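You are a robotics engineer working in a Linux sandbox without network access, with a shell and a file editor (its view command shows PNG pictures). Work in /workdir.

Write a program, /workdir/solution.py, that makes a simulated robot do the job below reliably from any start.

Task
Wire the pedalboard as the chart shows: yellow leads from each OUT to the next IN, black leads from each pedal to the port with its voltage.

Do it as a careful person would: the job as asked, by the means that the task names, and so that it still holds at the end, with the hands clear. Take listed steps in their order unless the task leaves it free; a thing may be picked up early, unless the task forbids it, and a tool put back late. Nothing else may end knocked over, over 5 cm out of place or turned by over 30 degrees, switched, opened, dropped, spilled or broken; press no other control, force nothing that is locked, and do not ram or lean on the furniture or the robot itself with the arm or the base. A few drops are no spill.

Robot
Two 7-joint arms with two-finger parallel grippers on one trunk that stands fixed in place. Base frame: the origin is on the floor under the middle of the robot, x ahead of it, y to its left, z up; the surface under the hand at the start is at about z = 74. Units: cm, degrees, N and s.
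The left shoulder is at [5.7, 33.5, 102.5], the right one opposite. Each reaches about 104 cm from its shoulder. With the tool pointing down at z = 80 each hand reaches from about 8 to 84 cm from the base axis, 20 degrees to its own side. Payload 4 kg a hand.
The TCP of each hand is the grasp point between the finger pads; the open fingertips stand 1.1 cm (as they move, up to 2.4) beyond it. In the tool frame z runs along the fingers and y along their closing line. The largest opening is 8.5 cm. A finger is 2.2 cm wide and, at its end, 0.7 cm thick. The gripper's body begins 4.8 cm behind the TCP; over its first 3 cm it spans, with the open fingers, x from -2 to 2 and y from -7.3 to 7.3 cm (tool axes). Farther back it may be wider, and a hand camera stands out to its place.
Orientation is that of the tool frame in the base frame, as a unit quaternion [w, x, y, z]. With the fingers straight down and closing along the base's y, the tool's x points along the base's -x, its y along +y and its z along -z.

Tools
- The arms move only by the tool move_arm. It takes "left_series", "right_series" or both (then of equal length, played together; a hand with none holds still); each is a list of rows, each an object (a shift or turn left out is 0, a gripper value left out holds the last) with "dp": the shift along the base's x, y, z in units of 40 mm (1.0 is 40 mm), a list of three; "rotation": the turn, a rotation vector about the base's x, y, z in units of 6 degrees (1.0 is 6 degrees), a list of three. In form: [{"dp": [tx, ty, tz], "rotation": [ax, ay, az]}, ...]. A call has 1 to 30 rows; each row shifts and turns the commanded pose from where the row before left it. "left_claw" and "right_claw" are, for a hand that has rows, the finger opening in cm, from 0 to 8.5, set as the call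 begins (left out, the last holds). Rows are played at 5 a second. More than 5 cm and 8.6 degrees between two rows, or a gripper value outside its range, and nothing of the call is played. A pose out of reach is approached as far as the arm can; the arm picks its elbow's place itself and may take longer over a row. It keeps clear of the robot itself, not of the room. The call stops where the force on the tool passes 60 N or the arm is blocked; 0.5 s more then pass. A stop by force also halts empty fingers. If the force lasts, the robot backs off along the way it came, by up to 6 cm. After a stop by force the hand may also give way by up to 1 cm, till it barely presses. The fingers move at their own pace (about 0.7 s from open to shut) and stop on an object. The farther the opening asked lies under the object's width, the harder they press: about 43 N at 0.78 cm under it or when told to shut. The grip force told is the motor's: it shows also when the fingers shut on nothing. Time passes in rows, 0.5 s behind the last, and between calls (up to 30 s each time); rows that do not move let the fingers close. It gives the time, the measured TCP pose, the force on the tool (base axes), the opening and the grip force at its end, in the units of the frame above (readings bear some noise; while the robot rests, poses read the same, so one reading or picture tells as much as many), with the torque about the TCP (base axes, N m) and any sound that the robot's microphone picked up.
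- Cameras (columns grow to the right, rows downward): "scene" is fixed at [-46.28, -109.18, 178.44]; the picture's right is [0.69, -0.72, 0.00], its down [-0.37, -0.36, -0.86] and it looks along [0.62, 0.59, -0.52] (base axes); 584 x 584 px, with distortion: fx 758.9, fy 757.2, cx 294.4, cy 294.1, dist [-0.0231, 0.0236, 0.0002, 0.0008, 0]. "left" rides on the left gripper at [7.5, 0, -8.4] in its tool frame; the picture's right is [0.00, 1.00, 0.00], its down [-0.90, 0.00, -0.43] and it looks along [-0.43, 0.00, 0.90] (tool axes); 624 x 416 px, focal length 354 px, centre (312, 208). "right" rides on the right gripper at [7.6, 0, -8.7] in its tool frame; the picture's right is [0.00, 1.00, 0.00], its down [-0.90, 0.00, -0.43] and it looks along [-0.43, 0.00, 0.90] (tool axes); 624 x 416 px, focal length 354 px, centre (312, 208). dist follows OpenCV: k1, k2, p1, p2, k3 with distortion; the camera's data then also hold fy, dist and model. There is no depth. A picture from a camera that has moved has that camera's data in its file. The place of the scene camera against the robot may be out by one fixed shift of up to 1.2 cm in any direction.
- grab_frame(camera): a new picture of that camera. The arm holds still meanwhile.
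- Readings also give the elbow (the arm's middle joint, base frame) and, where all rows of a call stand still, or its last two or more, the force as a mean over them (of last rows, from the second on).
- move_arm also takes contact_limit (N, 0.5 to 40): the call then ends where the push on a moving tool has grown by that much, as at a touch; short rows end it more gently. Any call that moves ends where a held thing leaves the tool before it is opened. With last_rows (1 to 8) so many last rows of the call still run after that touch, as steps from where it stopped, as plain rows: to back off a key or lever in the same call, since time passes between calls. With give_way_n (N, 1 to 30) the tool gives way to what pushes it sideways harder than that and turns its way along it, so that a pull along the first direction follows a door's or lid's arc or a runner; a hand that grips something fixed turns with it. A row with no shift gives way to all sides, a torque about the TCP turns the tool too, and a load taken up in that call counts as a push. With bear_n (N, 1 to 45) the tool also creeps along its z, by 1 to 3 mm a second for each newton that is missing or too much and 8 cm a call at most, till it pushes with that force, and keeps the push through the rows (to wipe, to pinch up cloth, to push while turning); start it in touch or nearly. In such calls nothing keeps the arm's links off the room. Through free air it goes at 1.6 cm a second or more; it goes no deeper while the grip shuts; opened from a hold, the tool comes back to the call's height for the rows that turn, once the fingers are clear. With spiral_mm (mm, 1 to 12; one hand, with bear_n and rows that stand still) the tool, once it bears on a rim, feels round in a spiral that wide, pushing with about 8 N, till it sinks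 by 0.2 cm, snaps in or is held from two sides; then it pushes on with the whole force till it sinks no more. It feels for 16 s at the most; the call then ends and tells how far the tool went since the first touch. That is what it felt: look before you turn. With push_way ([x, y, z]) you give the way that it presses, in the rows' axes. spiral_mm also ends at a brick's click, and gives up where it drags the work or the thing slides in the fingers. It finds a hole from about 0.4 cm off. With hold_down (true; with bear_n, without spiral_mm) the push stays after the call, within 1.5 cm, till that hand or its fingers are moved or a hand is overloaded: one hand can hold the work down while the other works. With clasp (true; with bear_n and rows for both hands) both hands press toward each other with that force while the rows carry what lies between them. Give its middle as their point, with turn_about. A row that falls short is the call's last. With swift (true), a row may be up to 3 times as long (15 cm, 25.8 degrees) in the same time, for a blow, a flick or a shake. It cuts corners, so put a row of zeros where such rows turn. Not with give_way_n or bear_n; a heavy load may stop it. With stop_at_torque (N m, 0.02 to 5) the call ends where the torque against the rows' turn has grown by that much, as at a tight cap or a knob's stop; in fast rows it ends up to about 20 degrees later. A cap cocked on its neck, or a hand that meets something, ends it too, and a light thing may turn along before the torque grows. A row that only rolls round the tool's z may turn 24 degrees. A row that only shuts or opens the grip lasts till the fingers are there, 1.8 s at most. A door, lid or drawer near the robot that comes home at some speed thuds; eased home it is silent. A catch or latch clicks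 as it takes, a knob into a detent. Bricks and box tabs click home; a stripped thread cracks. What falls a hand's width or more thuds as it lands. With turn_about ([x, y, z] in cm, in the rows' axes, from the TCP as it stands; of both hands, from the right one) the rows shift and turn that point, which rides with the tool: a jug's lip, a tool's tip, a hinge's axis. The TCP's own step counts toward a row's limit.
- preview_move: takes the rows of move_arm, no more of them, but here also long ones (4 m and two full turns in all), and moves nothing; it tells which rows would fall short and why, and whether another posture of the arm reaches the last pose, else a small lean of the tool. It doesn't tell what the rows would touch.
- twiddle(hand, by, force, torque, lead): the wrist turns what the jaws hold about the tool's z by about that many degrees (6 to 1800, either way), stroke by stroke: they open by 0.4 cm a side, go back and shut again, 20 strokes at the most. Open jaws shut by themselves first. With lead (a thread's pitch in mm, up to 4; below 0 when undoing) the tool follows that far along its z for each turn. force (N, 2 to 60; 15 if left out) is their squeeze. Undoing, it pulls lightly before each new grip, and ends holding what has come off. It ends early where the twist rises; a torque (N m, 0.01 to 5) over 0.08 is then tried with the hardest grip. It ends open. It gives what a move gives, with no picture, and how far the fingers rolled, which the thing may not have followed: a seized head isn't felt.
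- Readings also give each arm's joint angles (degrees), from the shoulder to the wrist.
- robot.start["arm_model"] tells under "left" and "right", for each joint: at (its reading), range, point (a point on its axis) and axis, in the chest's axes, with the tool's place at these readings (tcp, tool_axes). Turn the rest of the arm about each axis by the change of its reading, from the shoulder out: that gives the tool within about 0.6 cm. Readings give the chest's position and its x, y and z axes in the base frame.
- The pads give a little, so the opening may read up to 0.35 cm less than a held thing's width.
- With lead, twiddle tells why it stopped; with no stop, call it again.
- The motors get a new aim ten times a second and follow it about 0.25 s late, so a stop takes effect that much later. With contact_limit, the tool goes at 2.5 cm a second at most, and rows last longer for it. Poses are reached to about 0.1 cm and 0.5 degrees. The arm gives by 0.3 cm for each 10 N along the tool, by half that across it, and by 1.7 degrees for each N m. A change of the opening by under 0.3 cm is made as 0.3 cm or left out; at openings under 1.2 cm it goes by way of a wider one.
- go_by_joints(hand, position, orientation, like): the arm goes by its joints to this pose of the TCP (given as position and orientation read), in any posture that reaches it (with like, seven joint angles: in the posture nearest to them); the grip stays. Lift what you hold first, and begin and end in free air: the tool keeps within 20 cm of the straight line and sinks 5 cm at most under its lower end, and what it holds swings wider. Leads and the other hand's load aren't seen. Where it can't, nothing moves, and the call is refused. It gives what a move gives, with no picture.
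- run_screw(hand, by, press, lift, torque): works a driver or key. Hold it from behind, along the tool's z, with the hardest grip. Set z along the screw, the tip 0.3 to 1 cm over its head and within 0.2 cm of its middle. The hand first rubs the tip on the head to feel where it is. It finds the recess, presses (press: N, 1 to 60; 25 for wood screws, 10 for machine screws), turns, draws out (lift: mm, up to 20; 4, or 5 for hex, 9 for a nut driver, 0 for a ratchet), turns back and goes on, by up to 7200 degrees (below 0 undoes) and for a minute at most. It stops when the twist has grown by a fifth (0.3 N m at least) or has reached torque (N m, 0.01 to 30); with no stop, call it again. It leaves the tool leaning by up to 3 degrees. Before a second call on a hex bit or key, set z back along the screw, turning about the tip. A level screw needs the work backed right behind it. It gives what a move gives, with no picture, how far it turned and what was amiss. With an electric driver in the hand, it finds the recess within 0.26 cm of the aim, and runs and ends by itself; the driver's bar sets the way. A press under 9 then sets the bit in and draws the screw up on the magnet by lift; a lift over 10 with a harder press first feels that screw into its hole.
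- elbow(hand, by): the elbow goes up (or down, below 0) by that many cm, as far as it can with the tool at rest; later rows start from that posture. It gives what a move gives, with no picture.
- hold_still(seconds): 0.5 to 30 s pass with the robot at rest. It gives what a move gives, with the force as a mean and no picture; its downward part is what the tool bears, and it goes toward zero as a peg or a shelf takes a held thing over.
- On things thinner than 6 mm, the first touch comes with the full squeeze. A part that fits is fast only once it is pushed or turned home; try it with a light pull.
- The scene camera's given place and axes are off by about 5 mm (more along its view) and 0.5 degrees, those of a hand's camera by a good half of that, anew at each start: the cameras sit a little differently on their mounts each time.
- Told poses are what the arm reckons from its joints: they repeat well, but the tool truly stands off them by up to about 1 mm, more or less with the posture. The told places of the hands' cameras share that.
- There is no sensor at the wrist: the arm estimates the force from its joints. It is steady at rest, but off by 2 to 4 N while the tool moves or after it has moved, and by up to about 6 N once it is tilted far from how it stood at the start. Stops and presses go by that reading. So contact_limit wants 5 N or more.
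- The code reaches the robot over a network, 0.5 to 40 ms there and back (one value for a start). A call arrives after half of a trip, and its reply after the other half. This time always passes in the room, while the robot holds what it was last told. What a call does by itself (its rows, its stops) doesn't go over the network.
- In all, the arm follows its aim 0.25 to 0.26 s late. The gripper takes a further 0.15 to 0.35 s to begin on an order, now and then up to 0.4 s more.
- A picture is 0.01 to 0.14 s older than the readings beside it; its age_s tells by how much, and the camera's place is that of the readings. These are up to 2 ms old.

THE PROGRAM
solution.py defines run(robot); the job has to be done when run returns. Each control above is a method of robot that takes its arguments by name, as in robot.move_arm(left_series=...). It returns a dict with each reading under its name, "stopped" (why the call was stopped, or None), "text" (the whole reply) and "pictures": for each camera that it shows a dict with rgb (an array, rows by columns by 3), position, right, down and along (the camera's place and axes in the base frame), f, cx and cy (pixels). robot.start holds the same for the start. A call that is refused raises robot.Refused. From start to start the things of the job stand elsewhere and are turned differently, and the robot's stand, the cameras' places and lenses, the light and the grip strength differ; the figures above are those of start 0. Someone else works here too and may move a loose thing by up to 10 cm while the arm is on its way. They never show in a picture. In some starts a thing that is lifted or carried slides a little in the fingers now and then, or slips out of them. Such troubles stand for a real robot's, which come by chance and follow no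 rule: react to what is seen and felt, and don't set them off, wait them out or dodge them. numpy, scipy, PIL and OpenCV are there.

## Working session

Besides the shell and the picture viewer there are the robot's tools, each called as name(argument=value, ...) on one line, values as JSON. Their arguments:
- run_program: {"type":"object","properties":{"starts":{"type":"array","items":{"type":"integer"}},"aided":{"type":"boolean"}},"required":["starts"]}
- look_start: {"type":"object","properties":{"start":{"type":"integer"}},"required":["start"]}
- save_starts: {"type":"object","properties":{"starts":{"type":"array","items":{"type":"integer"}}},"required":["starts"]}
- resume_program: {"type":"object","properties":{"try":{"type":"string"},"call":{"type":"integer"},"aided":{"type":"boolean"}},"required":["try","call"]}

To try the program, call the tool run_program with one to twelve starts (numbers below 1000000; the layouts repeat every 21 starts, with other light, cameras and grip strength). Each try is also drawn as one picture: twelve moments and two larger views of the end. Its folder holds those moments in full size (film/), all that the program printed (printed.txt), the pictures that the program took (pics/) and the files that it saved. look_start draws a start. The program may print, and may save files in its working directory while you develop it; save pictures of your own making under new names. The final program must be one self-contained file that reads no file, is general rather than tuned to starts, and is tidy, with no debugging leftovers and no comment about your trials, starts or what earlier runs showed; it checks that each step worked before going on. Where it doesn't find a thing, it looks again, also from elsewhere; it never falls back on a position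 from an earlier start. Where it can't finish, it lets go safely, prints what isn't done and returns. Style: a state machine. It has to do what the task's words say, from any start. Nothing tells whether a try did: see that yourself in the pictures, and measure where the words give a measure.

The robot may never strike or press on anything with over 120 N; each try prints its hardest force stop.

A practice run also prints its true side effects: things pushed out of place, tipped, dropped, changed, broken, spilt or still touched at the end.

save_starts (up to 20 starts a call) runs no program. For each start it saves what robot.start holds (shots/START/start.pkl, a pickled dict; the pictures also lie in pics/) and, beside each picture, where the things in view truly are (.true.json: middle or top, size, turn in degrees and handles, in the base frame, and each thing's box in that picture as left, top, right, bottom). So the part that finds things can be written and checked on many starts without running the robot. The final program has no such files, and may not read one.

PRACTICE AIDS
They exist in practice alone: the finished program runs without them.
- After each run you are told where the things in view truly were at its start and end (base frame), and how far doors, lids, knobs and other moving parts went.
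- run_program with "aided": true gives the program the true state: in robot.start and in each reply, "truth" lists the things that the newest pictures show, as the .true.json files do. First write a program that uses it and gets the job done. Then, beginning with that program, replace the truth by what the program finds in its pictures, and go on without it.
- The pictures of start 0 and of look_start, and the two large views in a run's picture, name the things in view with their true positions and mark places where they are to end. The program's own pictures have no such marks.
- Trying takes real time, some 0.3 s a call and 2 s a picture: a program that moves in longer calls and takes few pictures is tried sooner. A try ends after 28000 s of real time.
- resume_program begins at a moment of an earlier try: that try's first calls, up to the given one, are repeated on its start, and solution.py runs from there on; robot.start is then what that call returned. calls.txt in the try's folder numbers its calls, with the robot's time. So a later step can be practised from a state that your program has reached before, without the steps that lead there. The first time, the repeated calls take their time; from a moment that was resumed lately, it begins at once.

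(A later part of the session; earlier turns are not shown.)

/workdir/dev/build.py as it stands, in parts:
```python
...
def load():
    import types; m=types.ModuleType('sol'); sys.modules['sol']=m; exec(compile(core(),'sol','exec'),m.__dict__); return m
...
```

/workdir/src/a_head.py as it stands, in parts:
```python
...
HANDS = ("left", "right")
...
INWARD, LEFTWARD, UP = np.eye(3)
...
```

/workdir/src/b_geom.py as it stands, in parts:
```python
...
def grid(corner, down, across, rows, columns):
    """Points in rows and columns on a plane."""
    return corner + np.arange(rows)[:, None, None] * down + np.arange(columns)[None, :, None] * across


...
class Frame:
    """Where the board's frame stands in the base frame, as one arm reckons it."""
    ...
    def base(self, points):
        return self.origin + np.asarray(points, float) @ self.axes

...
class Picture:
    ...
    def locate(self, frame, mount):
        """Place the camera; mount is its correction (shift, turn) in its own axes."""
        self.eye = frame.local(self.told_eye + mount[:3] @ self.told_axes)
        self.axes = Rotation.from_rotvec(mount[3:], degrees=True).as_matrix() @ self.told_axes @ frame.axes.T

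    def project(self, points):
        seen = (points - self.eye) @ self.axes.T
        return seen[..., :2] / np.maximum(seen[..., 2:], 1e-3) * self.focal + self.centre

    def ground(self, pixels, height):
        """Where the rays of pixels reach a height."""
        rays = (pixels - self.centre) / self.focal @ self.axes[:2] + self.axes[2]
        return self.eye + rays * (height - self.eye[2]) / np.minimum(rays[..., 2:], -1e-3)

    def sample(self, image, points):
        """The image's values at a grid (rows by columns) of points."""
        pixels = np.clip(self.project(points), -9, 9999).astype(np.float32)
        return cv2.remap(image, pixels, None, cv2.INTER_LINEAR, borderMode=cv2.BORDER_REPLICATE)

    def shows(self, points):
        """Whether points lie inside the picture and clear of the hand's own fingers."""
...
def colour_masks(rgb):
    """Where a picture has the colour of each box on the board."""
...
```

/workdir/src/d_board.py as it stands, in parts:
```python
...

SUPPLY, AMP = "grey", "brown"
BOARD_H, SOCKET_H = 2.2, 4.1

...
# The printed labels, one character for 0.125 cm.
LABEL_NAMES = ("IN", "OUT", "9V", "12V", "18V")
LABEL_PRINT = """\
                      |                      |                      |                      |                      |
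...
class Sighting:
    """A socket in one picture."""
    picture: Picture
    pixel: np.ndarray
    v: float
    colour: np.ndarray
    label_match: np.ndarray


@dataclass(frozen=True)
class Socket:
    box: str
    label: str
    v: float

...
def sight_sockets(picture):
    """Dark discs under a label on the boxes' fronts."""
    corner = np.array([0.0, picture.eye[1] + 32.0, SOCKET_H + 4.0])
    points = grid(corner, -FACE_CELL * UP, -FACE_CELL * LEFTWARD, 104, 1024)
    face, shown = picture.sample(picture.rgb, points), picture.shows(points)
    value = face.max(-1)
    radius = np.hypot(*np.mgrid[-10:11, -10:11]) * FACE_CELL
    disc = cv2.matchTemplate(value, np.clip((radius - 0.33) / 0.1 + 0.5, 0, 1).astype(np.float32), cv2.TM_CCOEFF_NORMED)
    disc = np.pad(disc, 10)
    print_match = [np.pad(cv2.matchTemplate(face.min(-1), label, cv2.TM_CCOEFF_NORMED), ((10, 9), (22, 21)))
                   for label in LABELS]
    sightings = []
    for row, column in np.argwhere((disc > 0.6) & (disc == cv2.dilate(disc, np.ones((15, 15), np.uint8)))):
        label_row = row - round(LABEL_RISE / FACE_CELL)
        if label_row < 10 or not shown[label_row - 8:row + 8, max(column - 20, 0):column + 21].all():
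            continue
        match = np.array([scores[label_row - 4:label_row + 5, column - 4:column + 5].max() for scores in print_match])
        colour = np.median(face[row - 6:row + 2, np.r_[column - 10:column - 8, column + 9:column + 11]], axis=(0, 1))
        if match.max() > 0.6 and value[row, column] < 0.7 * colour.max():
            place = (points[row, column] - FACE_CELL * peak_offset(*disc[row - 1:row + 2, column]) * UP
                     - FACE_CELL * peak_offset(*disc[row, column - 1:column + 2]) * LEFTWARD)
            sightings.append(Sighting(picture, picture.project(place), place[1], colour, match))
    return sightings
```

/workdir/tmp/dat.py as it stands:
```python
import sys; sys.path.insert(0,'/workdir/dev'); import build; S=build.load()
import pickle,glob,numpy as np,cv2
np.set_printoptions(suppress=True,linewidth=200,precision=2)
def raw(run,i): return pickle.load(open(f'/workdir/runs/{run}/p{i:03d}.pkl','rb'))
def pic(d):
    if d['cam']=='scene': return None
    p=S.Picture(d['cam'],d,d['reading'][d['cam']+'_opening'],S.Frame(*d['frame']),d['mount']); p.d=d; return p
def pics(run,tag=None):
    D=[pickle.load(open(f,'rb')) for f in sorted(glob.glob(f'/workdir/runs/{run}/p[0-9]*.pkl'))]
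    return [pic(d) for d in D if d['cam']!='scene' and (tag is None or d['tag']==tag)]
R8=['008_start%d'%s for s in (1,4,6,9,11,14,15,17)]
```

```bash
cd /workdir && python3 - <<'E'
s=open('src/d_board.py').read()
s=s.replace('''    v: float
    colour: np.ndarray
    label_match: np.ndarray
''','''    v: float
    box: str
    label_match: np.ndarray

    @property
    def key(self):
        """What tells this socket from the others; a pedal has one power socket, whatever its voltage."""
        label = LABEL_NAMES[self.label_match.argmax()]
        return self.box, "power" if label in VOLTAGES and self.box != SUPPLY else label
''')
s=s.replace('''LABEL_NAMES = ("IN", "OUT", "9V", "12V", "18V")
''','''VOLTAGES = ("9V", "12V", "18V")
LABEL_NAMES = ("IN", "OUT") + VOLTAGES
''')
s=s.replace('''SUPPLY, AMP = "grey", "brown"
''','''PEDALS, SUPPLY, AMP = ("red", "blue", "green"), "grey", "brown"
FRONT_COLOURS = {"red": (1.0, 0.31, 0.22), "blue": (0.45, 0.65, 1.0), "green": (0.53, 1.0, 0.51),
                 "grey": (1.0, 0.93, 0.84), "brown": (1.0, 0.61, 0.35)}
''')
s=s.replace('''            sightings.append(Sighting(picture, picture.project(place), place[1], colour, match))
''','''            box = min(FRONT_COLOURS, key=lambda name: np.linalg.norm(colour / colour.max() - FRONT_COLOURS[name]))
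            sightings.append(Sighting(picture, picture.project(place), place[1], box, match))
''')
s+='''

MOUNT_SPREAD = np.array([0.4, 0.4, 0.8, 0.4, 0.4, 0.4])
PIXEL_SPREAD = 0.3


def calibrate(arms, pictures):
    """Fit each arm's board frame, its camera's mount and the sockets' places to the pictures.

    Returns {key: (v, summed label match)} for the sockets that fit.
    """
    for picture in pictures:
        picture.locate(arms.frames[picture.hand], arms.mounts[picture.hand])
    views = [view for view in map(sight_sockets, pictures) if view]
    sightings = [sighting for view in views for sighting in view]
    keys = sorted({sighting.key for sighting in sightings})
    if len(keys) < 4:
        return {}
    which = [[keys.index(sighting.key) for sighting in view] for view in views]
    pixels = np.array([sighting.pixel for sighting in sightings])

    def unpack(values):
        per_hand = dict(zip(HANDS, values[:20].reshape(2, 10)))
        frames = {hand: Frame(arms.frames[hand].base(own[:3]), arms.frames[hand].yaw + own[3])
                  for hand, own in per_hand.items()}
        return frames, {hand: own[4:] for hand, own in per_hand.items()}, values[20:]

    def misfit(values):
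        frames, mounts, places = unpack(values)
        mouths, seen = np.outer(places, LEFTWARD) + SOCKET_H * UP, []
        for view, indices in zip(views, which):
            picture = view[0].picture
            picture.locate(frames[picture.hand], mounts[picture.hand])
            seen.append(picture.project(mouths[indices]))
        left, right = (frames[hand] for hand in HANDS)
        return np.concatenate([(np.vstack(seen) - pixels).ravel() / PIXEL_SPREAD,
                               *(mounts[hand] / MOUNT_SPREAD for hand in HANDS),
                               (left.origin - right.origin) / 0.3, [(left.yaw - right.yaw) / 0.2, values[1]]])

    guess = np.concatenate([*(np.append(np.zeros(4), arms.mounts[hand]) for hand in HANDS),
                            [np.median([s.v for s in sightings if s.key == key]) for key in keys]])
    fit = least_squares(misfit, guess, loss="soft_l1", f_scale=2.0)
    arms.frames, arms.mounts, places = unpack(fit.x)
    errors = np.linalg.norm(fit.fun[:pixels.size].reshape(-1, 2), axis=1) * PIXEL_SPREAD
    sockets = {}
    for key, v in zip(keys, places):
        matches = [s.label_match for s, error in zip(sightings, errors) if s.key == key and error < 2.0]
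        if matches:
            sockets[key] = v, np.mean(matches, axis=0)
    return sockets


def read_chart(picture):
    """The colours of the chart's row of boxes from left to right, or None."""
    blobs = []
    for colour, mask in colour_masks(picture.rgb).items():
        closed = cv2.morphologyEx(mask.astype(np.uint8), cv2.MORPH_CLOSE, np.ones((5, 5), np.uint8))
        _, _, stats, middles = cv2.connectedComponentsWithStats(closed)
        behind = [(area, middle) for area, middle in zip(stats[1:, cv2.CC_STAT_AREA], middles[1:])
                  if 250 < area < 4000 and picture.ground(middle, 8.0)[0] > 20.0]
        blobs.append([(colour, area, middle) for area, middle in behind])
    for row in itertools.product(*blobs):
        colours, areas, middles = zip(*sorted(row, key=lambda blob: -blob[2][0]))
        steps = np.diff(middles, axis=0)
        if max(areas) < 2.5 * min(areas) and np.abs(np.diff(steps, axis=0)).max() < 0.25 * np.abs(steps[:, 0]).min():
            return list(colours)
    return None


@dataclass(frozen=True)
class Link:
    """A lead to be plugged in; its sockets are given from left to right."""
    kind: "Kind"
    sockets: tuple

    def __str__(self):
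        return f"{self.kind.name} lead from {self.sockets[0]} to {self.sockets[1]}"


def name_sockets(found):
    """The sockets by box and label, each pedal with a voltage of its own; None if any is missing."""
    wanted = ([(pedal, label) for pedal in PEDALS for label in ("IN", "OUT", "power")]
              + [(SUPPLY, voltage) for voltage in VOLTAGES] + [(AMP, "IN")])
    if any(key not in found for key in wanted):
        return None
    voltages = max(itertools.permutations(VOLTAGES), key=lambda order: sum(
        found[pedal, "power"][1][LABEL_NAMES.index(voltage)] for pedal, voltage in zip(PEDALS, order)))
    return {(box, label): Socket(box, voltages[PEDALS.index(box)] if label == "power" else label, found[box, label][0])
            for box, label in wanted}
'''
open('src/d_board.py','w').write(s)
E
cat > tmp/t_cal.py <<'E'
from dat import *
import time,types
for run in R8:
    P=pics(run,'cal'); f=P[0].d['frame']
    arms=types.SimpleNamespace(frames={h:S.Frame(*f) for h in S.HANDS},mounts={h:np.zeros(6) for h in S.HANDS})
    t=time.time(); S.calibrate(arms,P); found=S.calibrate(arms,P); t=time.time()-t
    N=S.name_sockets(found); c=N['grey','18V'].v
    print(run,'%.1fs'%t,' '.join('%s%s %.2f'%(s.box[0],s.label,s.v-c) for s in sorted(N.values(),key=lambda s:-s.v)))
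    for h in S.HANDS: print('   ',h,arms.frames[h].base([0,c,0]),round(arms.frames[h].yaw,2),arms.mounts[h])
    print('   ',[S.read_chart(p) for p in pics(run,'chart')+pics(run,'overview')])
    pickle.dump(({h:(arms.frames[h].base([0,c,0]),arms.frames[h].yaw) for h in S.HANDS},arms.mounts),open(f'runs/{run}/cal.pkl','wb'))
E
python3 tmp/t_cal.py
```

```text
008_start1 1.1s rIN 28.90 r9V 25.81 rOUT 22.72 bIN 16.93 b12V 13.83 bOUT 10.72 g9V 3.81 g18V 0.00 g12V -3.81 gIN -10.72 g18V -13.83 gOUT -16.93 bIN -24.25
    left [70.82 -7.45 73.81] 0.11 [-0.08 -0.06 -0.26  0.09 -0.16 -0.04]
    right [70.66 -7.41 73.89] -0.01 [ 0.04 -0.11 -0.12  0.04 -0.07 -0.17]
    [['red', 'blue', 'green', 'brown'], ['red', 'blue', 'green', 'brown'], None, None]
008_start4 1.1s rIN 28.88 r9V 25.80 rOUT 22.70 bIN 16.92 b12V 13.82 bOUT 10.72 g9V 3.80 g18V 0.00 g12V -3.80 gIN -10.69 g18V -13.80 gOUT -16.90 bIN -24.21
    left [70.63 -7.3  74.  ] 0.23 [ 0.22  0.06  0.07 -0.12 -0.21  0.13]
    right [70.72 -7.41 73.99] 0.15 [ 0.02  0.01 -0.31  0.19  0.15 -0.13]
    [['red', 'blue', 'green', 'brown'], ['red', 'blue', 'green', 'brown'], None, None]
008_start6 0.8s rIN 28.77 r9V 25.69 rOUT 22.60 bIN 16.82 b12V 13.73 bOUT 10.64 g9V 3.78 g18V 0.00 g12V -3.78 gIN -10.65 g18V -13.74 gOUT -16.82 bIN -24.09
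    left [55.43 44.78 74.04] 45.14 [-0.26  0.03  0.18 -0.31 -0.42  0.21]
    right [55.46 44.73 73.83] 45.12 [ 0.09  0.37 -0.35  0.1  -0.11 -0.01]
    [None, ['red', 'blue', 'green', 'brown'], None, None]
008_start9 1.2s rIN 29.36 r9V 26.19 rOUT 23.04 bIN 17.14 b12V 13.99 bOUT 10.84 g9V 3.84 g18V 0.00 g12V -3.80 gIN -10.74 g18V -13.87 gOUT -16.99 bIN -24.38
    left [70.88  2.54 73.82] 0.61 [-0.61 -0.41 -0.54  0.42 -0.94  0.71]
    right [70.81  2.66 74.02] 0.12 [ 0.29  0.04 -0.15  0.39  0.52  0.15]
    [None, ['red', 'blue', 'green', 'brown'], None, None]
008_start11 1.2s rIN 28.62 r9V 25.55 rOUT 22.49 bIN 16.75 b12V 13.69 bOUT 10.62 g9V 3.78 g18V 0.00 g12V -3.77 gIN -10.60 g18V -13.68 gOUT -16.75 bIN -23.98
    left [71.07  2.78 74.13] 0.39 [-0.1   0.23  0.1  -0.3  -0.16  0.04]
    right [70.76  2.71 73.95] 0.41 [ 0.04 -0.1   0.65  0.15 -0.43  0.3 ]
    [['red', 'blue', 'green', 'brown'], ['red', 'blue', 'green', 'brown'], None, None]
008_start14 1.1s rIN 28.89 r9V 25.78 rOUT 22.69 bIN 16.89 b12V 13.80 bOUT 10.70 g9V 3.81 g18V 0.00 g12V -3.79 gIN -10.69 g18V -13.78 gOUT -16.88 bIN -24.17
    left [70.58 -2.35 74.08] -0.26 [ 0.15 -0.18  0.39 -0.3  -0.15 -0.09]
    right [70.8  -2.35 73.97] -0.15 [ 0.4   0.01  0.1  -0.12 -0.07  0.12]
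    [None, ['red', 'blue', 'green', 'brown'], None, None]
008_start15 1.1s rIN 28.85 r9V 25.75 rOUT 22.65 bIN 16.85 b12V 13.76 bOUT 10.66 g9V 3.78 g18V 0.00 g12V -3.80 gIN -10.68 g18V -13.77 gOUT -16.87 bIN -24.13
    left [ 70.68 -17.32  73.98] -0.19 [-0.17 -0.1  -0.12  0.28 -0.19  0.  ]
    right [ 70.82 -17.47  73.88] -0.23 [-0.05 -0.27  0.49 -0.17 -0.32 -0.12]
    [None, None, None, None]
008_start17 1.2s rIN 28.91 r9V 25.81 rOUT 22.70 bIN 16.90 b12V 13.80 bOUT 10.70 g9V 3.80 g18V 0.00 g12V -3.80 gIN -10.69 g18V -13.78 gOUT -16.87 bIN -24.14
    left [70.64 -7.86 73.79] -0.37 [-0.02 -0.38 -0.38  0.67  0.27 -0.1 ]
    right [70.8  -7.51 73.95] 0.01 [-0.44  0.01  0.24 -0.09  0.08  0.11]
    [['red', 'blue', 'green', 'brown'], ['red', 'blue', 'green', 'brown'], None, None]
```

```bash
cd /workdir && cat > tmp/t_ch.py <<'E'
from dat import *
out=[]
for run,i in (('008_start15',0),('008_start15',1),('008_start9',0),('008_start14',0)):
    p=pics(run,'chart')[i]; im=p.rgb.copy()*.6
    for (c,m),col in zip(S.colour_masks(p.rgb).items(),((255,0,0),(0,0,255),(0,255,0),(255,160,0))): im[m]=col
    out.append(np.hstack([p.rgb[::-1,::-1],im[::-1,::-1]]))
cv2.imwrite('tmp/v.png',np.vstack(out)[:,:,::-1].astype(np.uint8))
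for s in range(21):
    d=pickle.load(open(f'shots/{s}/start.pkl','rb'))['pictures']; print([(d[h]['f'],d[h]['cx'],d[h]['cy'],d[h].get('dist')) for h in S.HANDS],end=' ')
E
python3 tmp/t_ch.py
```

```text
[(354.4, 312.0, 208.0, None), (354.4, 312.0, 208.0, None)] [(354.4, 312.0, 208.0, None), (354.4, 312.0, 208.0, None)] [(354.4, 312.0, 208.0, None), (354.4, 312.0, 208.0, None)] [(354.4, 312.0, 208.0, None), (354.4, 312.0, 208.0, None)] [(354.4, 312.0, 208.0, None), (354.4, 312.0, 208.0, None)] [(354.4, 312.0, 208.0, None), (354.4, 312.0, 208.0, None)] [(354.4, 312.0, 208.0, None), (354.4, 312.0, 208.0, None)] [(354.4, 312.0, 208.0, None), (354.4, 312.0, 208.0, None)] [(354.4, 312.0, 208.0, None), (354.4, 312.0, 208.0, None)] [(354.4, 312.0, 208.0, None), (354.4, 312.0, 208.0, None)] [(354.4, 312.0, 208.0, None), (354.4, 312.0, 208.0, None)] [(354.4, 312.0, 208.0, None), (354.4, 312.0, 208.0, None)] [(354.4, 312.0, 208.0, None), (354.4, 312.0, 208.0, None)] [(354.4, 312.0, 208.0, None), (354.4, 312.0, 208.0, None)] [(354.4, 312.0, 208.0, None), (354.4, 312.0, 208.0, None)] [(354.4, 312.0, 208.0, None), (354.4, 312.0, 208.0, None)] [(354.4, 312.0, 208.0, None), (354.4, 312.0, 208.0, None)] [(354.4, 312.0, 208.0, None), (354.4, 312.0, 208.0, None)] [(354.4, 312.0, 208.0, None), (354.4, 312.0, 208.0, None)] [(354.4, 312.0, 208.0, None), (354.4, 312.0, 208.0, None)] [(354.4, 312.0, 208.0, None), (354.4, 312.0, 208.0, None)] 
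```

View /workdir/tmp/v.png

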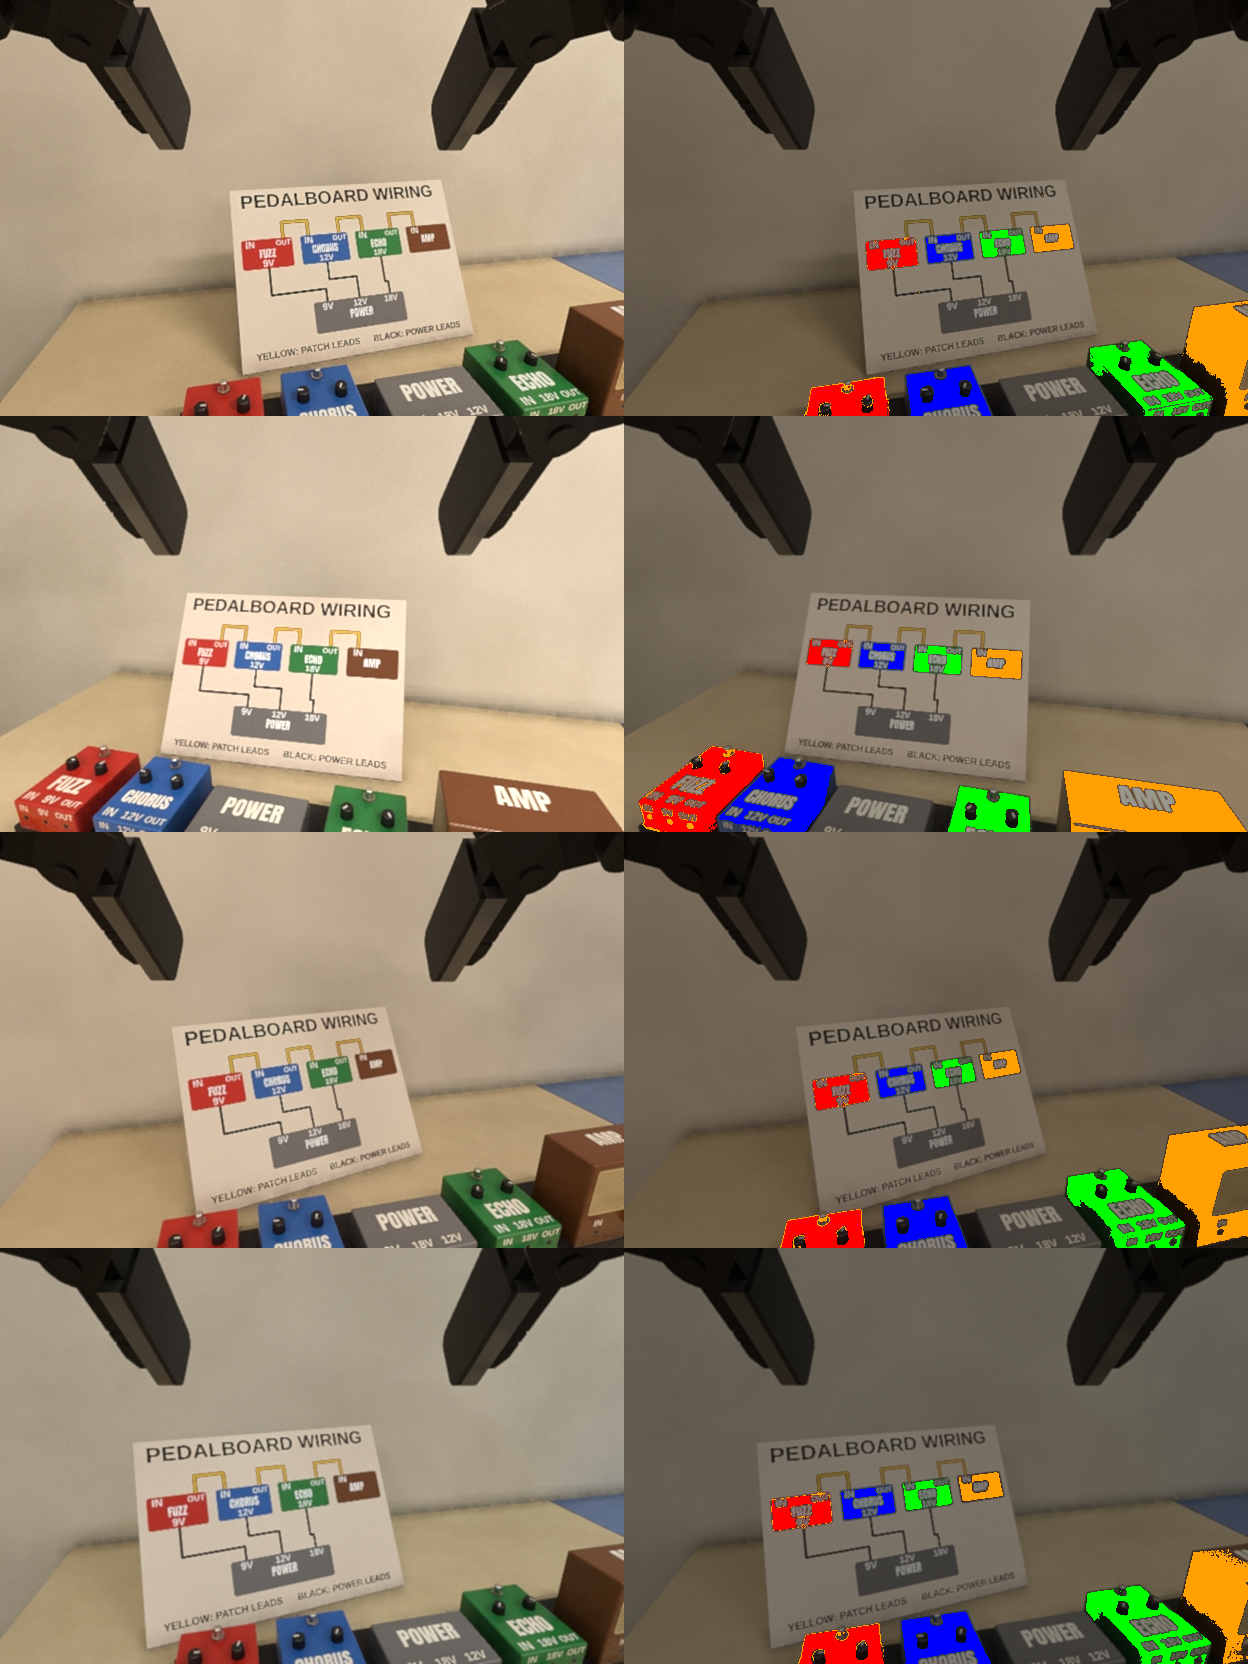

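```bash
cd /workdir && python3 - <<'E'
s=open('src/d_board.py').read()
a=s.index('        _, _, stats, middles = cv2'); b=s.index('    return None\n\n\n@dataclass(frozen=True)\nclass Link')
s=s[:a]+'''        boxes = cv2.connectedComponentsWithStats(closed)[2][1:]
        middles = boxes[:, :2] + boxes[:, 2:4] / 2
        blobs.append([(colour, box[2] * box[3], middle) for box, middle in zip(boxes, middles)
                      if 250 < box[4] < 4000 and picture.ground(middle, 6.0)[0] > 20.0])
    for row in itertools.product(*blobs):
        colours, areas, middles = zip(*sorted(row, key=lambda blob: -blob[2][0]))
        steps = np.diff(middles, axis=0)
        if max(areas) < 3 * min(areas) and np.abs(np.diff(steps, axis=0)).max() < 0.4 * np.abs(steps[:, 0]).min():
            return list(colours)
'''+s[b:]
s=s.replace('''        left, right = (frames[hand] for hand in HANDS)
''','''        left, right = (frames[hand] for hand in HANDS)
        spans = np.array([abs(places[a] - places[b]) for a, b in jack_pairs])
''')
s=s.replace('''                               *(mounts[hand] / MOUNT_SPREAD for hand in HANDS),
''','''                               *(mounts[hand] / MOUNT_SPREAD for hand in HANDS), (spans - JACK_SPAN) / 0.003,
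''')
s=s.replace('''    pixels = np.array([sighting.pixel for sighting in sightings])
''','''    pixels = np.array([sighting.pixel for sighting in sightings])
    jack_pairs = [(keys.index((pedal, "IN")), keys.index((pedal, "OUT"))) for pedal in PEDALS
                  if (pedal, "IN") in keys and (pedal, "OUT") in keys]
''')
s=s.replace('''PIXEL_SPREAD = 0.3
''','''PIXEL_SPREAD = 0.3
JACK_SPAN = 6.2                 # between a pedal's IN and OUT
''')
open('src/d_board.py','w').write(s)
E
python3 tmp/t_cal.py
cat >> tmp/dat.py <<'E'
def calpics(run,tag):
    F,M=pickle.load(open(f'/workdir/runs/{run}/cal.pkl','rb')); P=pics(run,tag)
    for p in P: p.frame=S.Frame(*F[p.hand]); p.locate(p.frame,M[p.hand])
    return P
E
cat > tmp/t_or.py <<'E'
from dat import *
out=[]
for run in R8:
    row=[]
    for p in calpics(run,'post'):
        G=S.grid(np.array([4,p.eye[1]+47,.3]),-.1*S.INWARD,-.1*S.LEFTWARD,290,940)
        im=p.sample(p.rgb,G)*np.where(p.shows(G),1,.4)[...,None]; im=im.astype(np.uint8).copy()
        for v in range(-80,80,10):
            c=int((G[0,0,1]-v)*10); cv2.line(im,(c,280),(c,290),(255,0,255)); cv2.putText(im,str(v),(c-10,275),0,.4,(255,0,255))
        for u in range(-25,1,5): cv2.line(im,(0,(4-u)*10),(10,(4-u)*10),(255,0,255))
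        row.append(im)
    if len(row)<2: row.append(row[0]*0)
    out.append(np.hstack(row))
cv2.imwrite('tmp/v.png',np.vstack(out[:6])[:,:,::-1])
E
python3 tmp/t_or.py
```

```text
008_start1 1.5s rIN 28.91 r9V 25.82 rOUT 22.71 bIN 16.92 b12V 13.82 bOUT 10.72 g9V 3.81 g18V 0.00 g12V -3.80 gIN -10.71 g18V -13.81 gOUT -16.91 bIN -24.21
    left [70.81 -7.45 73.81] 0.05 [-0.1  -0.05 -0.28  0.1  -0.18 -0.08]
    right [70.67 -7.43 73.89] -0.06 [ 0.04 -0.12 -0.07  0.05 -0.06 -0.2 ]
    [['red', 'blue', 'green', 'brown'], ['red', 'blue', 'green', 'brown'], None, ['red', 'blue', 'green', 'brown']]
008_start4 1.6s rIN 28.91 r9V 25.82 rOUT 22.71 bIN 16.92 b12V 13.82 bOUT 10.72 g9V 3.80 g18V 0.00 g12V -3.80 gIN -10.68 g18V -13.79 gOUT -16.88 bIN -24.19
    left [70.61 -7.31 74.  ] 0.17 [ 0.2   0.06  0.03 -0.11 -0.23  0.09]
    right [70.72 -7.43 73.99] 0.12 [ 0.02 -0.   -0.29  0.2   0.16 -0.15]
    [['red', 'blue', 'green', 'brown'], ['red', 'blue', 'green', 'brown'], None, None]
008_start6 0.9s rIN 28.88 r9V 25.78 rOUT 22.68 bIN 16.88 b12V 13.78 bOUT 10.68 g9V 3.80 g18V 0.00 g12V -3.80 gIN -10.68 g18V -13.78 gOUT -16.88 bIN -24.18
    left [55.47 44.76 74.07] 45.18 [-0.27  0.06  0.06 -0.31 -0.44  0.23]
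    right [55.43 44.73 73.81] 45.15 [-0.01  0.36 -0.44  0.11 -0.17  0.01]
    [['red', 'blue', 'green', 'brown'], ['red', 'blue', 'green', 'brown'], None, None]
008_start9 1.6s rIN 28.97 r9V 25.86 rOUT 22.77 bIN 16.93 b12V 13.83 bOUT 10.73 g9V 3.81 g18V 0.00 g12V -3.79 gIN -10.68 g18V -13.78 gOUT -16.88 bIN -24.22
    left [70.93  2.77 73.83] 0.76 [-0.6  -0.41 -0.17  0.44 -0.96  0.8 ]
    right [70.84  2.56 74.02] 0.03 [0.34 0.04 0.02 0.4  0.6  0.1 ]
    [None, ['red', 'blue', 'green', 'brown'], None, None]
008_start11 1.3s rIN 28.87 r9V 25.76 rOUT 22.67 bIN 16.89 b12V 13.79 bOUT 10.69 g9V 3.80 g18V 0.00 g12V -3.79 gIN -10.67 g18V -13.77 gOUT -16.87 bIN -24.15
    left [71.06  2.61 74.13] 0.36 [-0.09  0.25 -0.14 -0.32 -0.12  0.02]
    right [70.75  2.81 73.95] 0.44 [ 0.02 -0.09  0.47  0.14 -0.47  0.32]
    [['red', 'blue', 'green', 'brown'], ['red', 'blue', 'green', 'brown'], None, None]
008_start14 1.4s rIN 28.90 r9V 25.80 rOUT 22.70 bIN 16.90 b12V 13.81 bOUT 10.70 g9V 3.82 g18V 0.00 g12V -3.80 gIN -10.69 g18V -13.79 gOUT -16.89 bIN -24.19
    left [70.57 -2.36 74.08] -0.26 [ 0.15 -0.18  0.37 -0.3  -0.14 -0.09]
    right [70.8  -2.35 73.97] -0.15 [ 0.4   0.01  0.08 -0.12 -0.07  0.12]
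    [['red', 'blue', 'green', 'brown'], ['red', 'blue', 'green', 'brown'], ['red', 'blue', 'green', 'brown'], None]
008_start15 1.2s rIN 28.86 r9V 25.76 rOUT 22.66 bIN 16.87 b12V 13.76 bOUT 10.67 g9V 3.78 g18V 0.00 g12V -3.80 gIN -10.70 g18V -13.80 gOUT -16.90 bIN -24.18
    left [ 70.68 -17.33  73.98] -0.17 [-0.17 -0.1  -0.13  0.28 -0.18  0.01]
    right [ 70.81 -17.43  73.88] -0.21 [-0.05 -0.27  0.43 -0.17 -0.32 -0.11]
    [['red', 'blue', 'green', 'brown'], None, None, ['red', 'blue', 'green', 'brown']]
008_start17 1.4s rIN 28.91 r9V 25.81 rOUT 22.71 bIN 16.91 b12V 13.81 bOUT 10.71 g9V 3.80 g18V 0.00 g12V -3.80 gIN -10.70 g18V -13.80 gOUT -16.90 bIN -24.18
    left [70.65 -7.86 73.79] -0.34 [-0.01 -0.38 -0.37  0.67  0.29 -0.09]
    right [70.79 -7.5  73.95] 0.04 [-0.44  0.01  0.2  -0.09  0.08  0.13]
    [['red', 'blue', 'green', 'brown'], ['red', 'blue', 'green', 'brown'], None, None]
```

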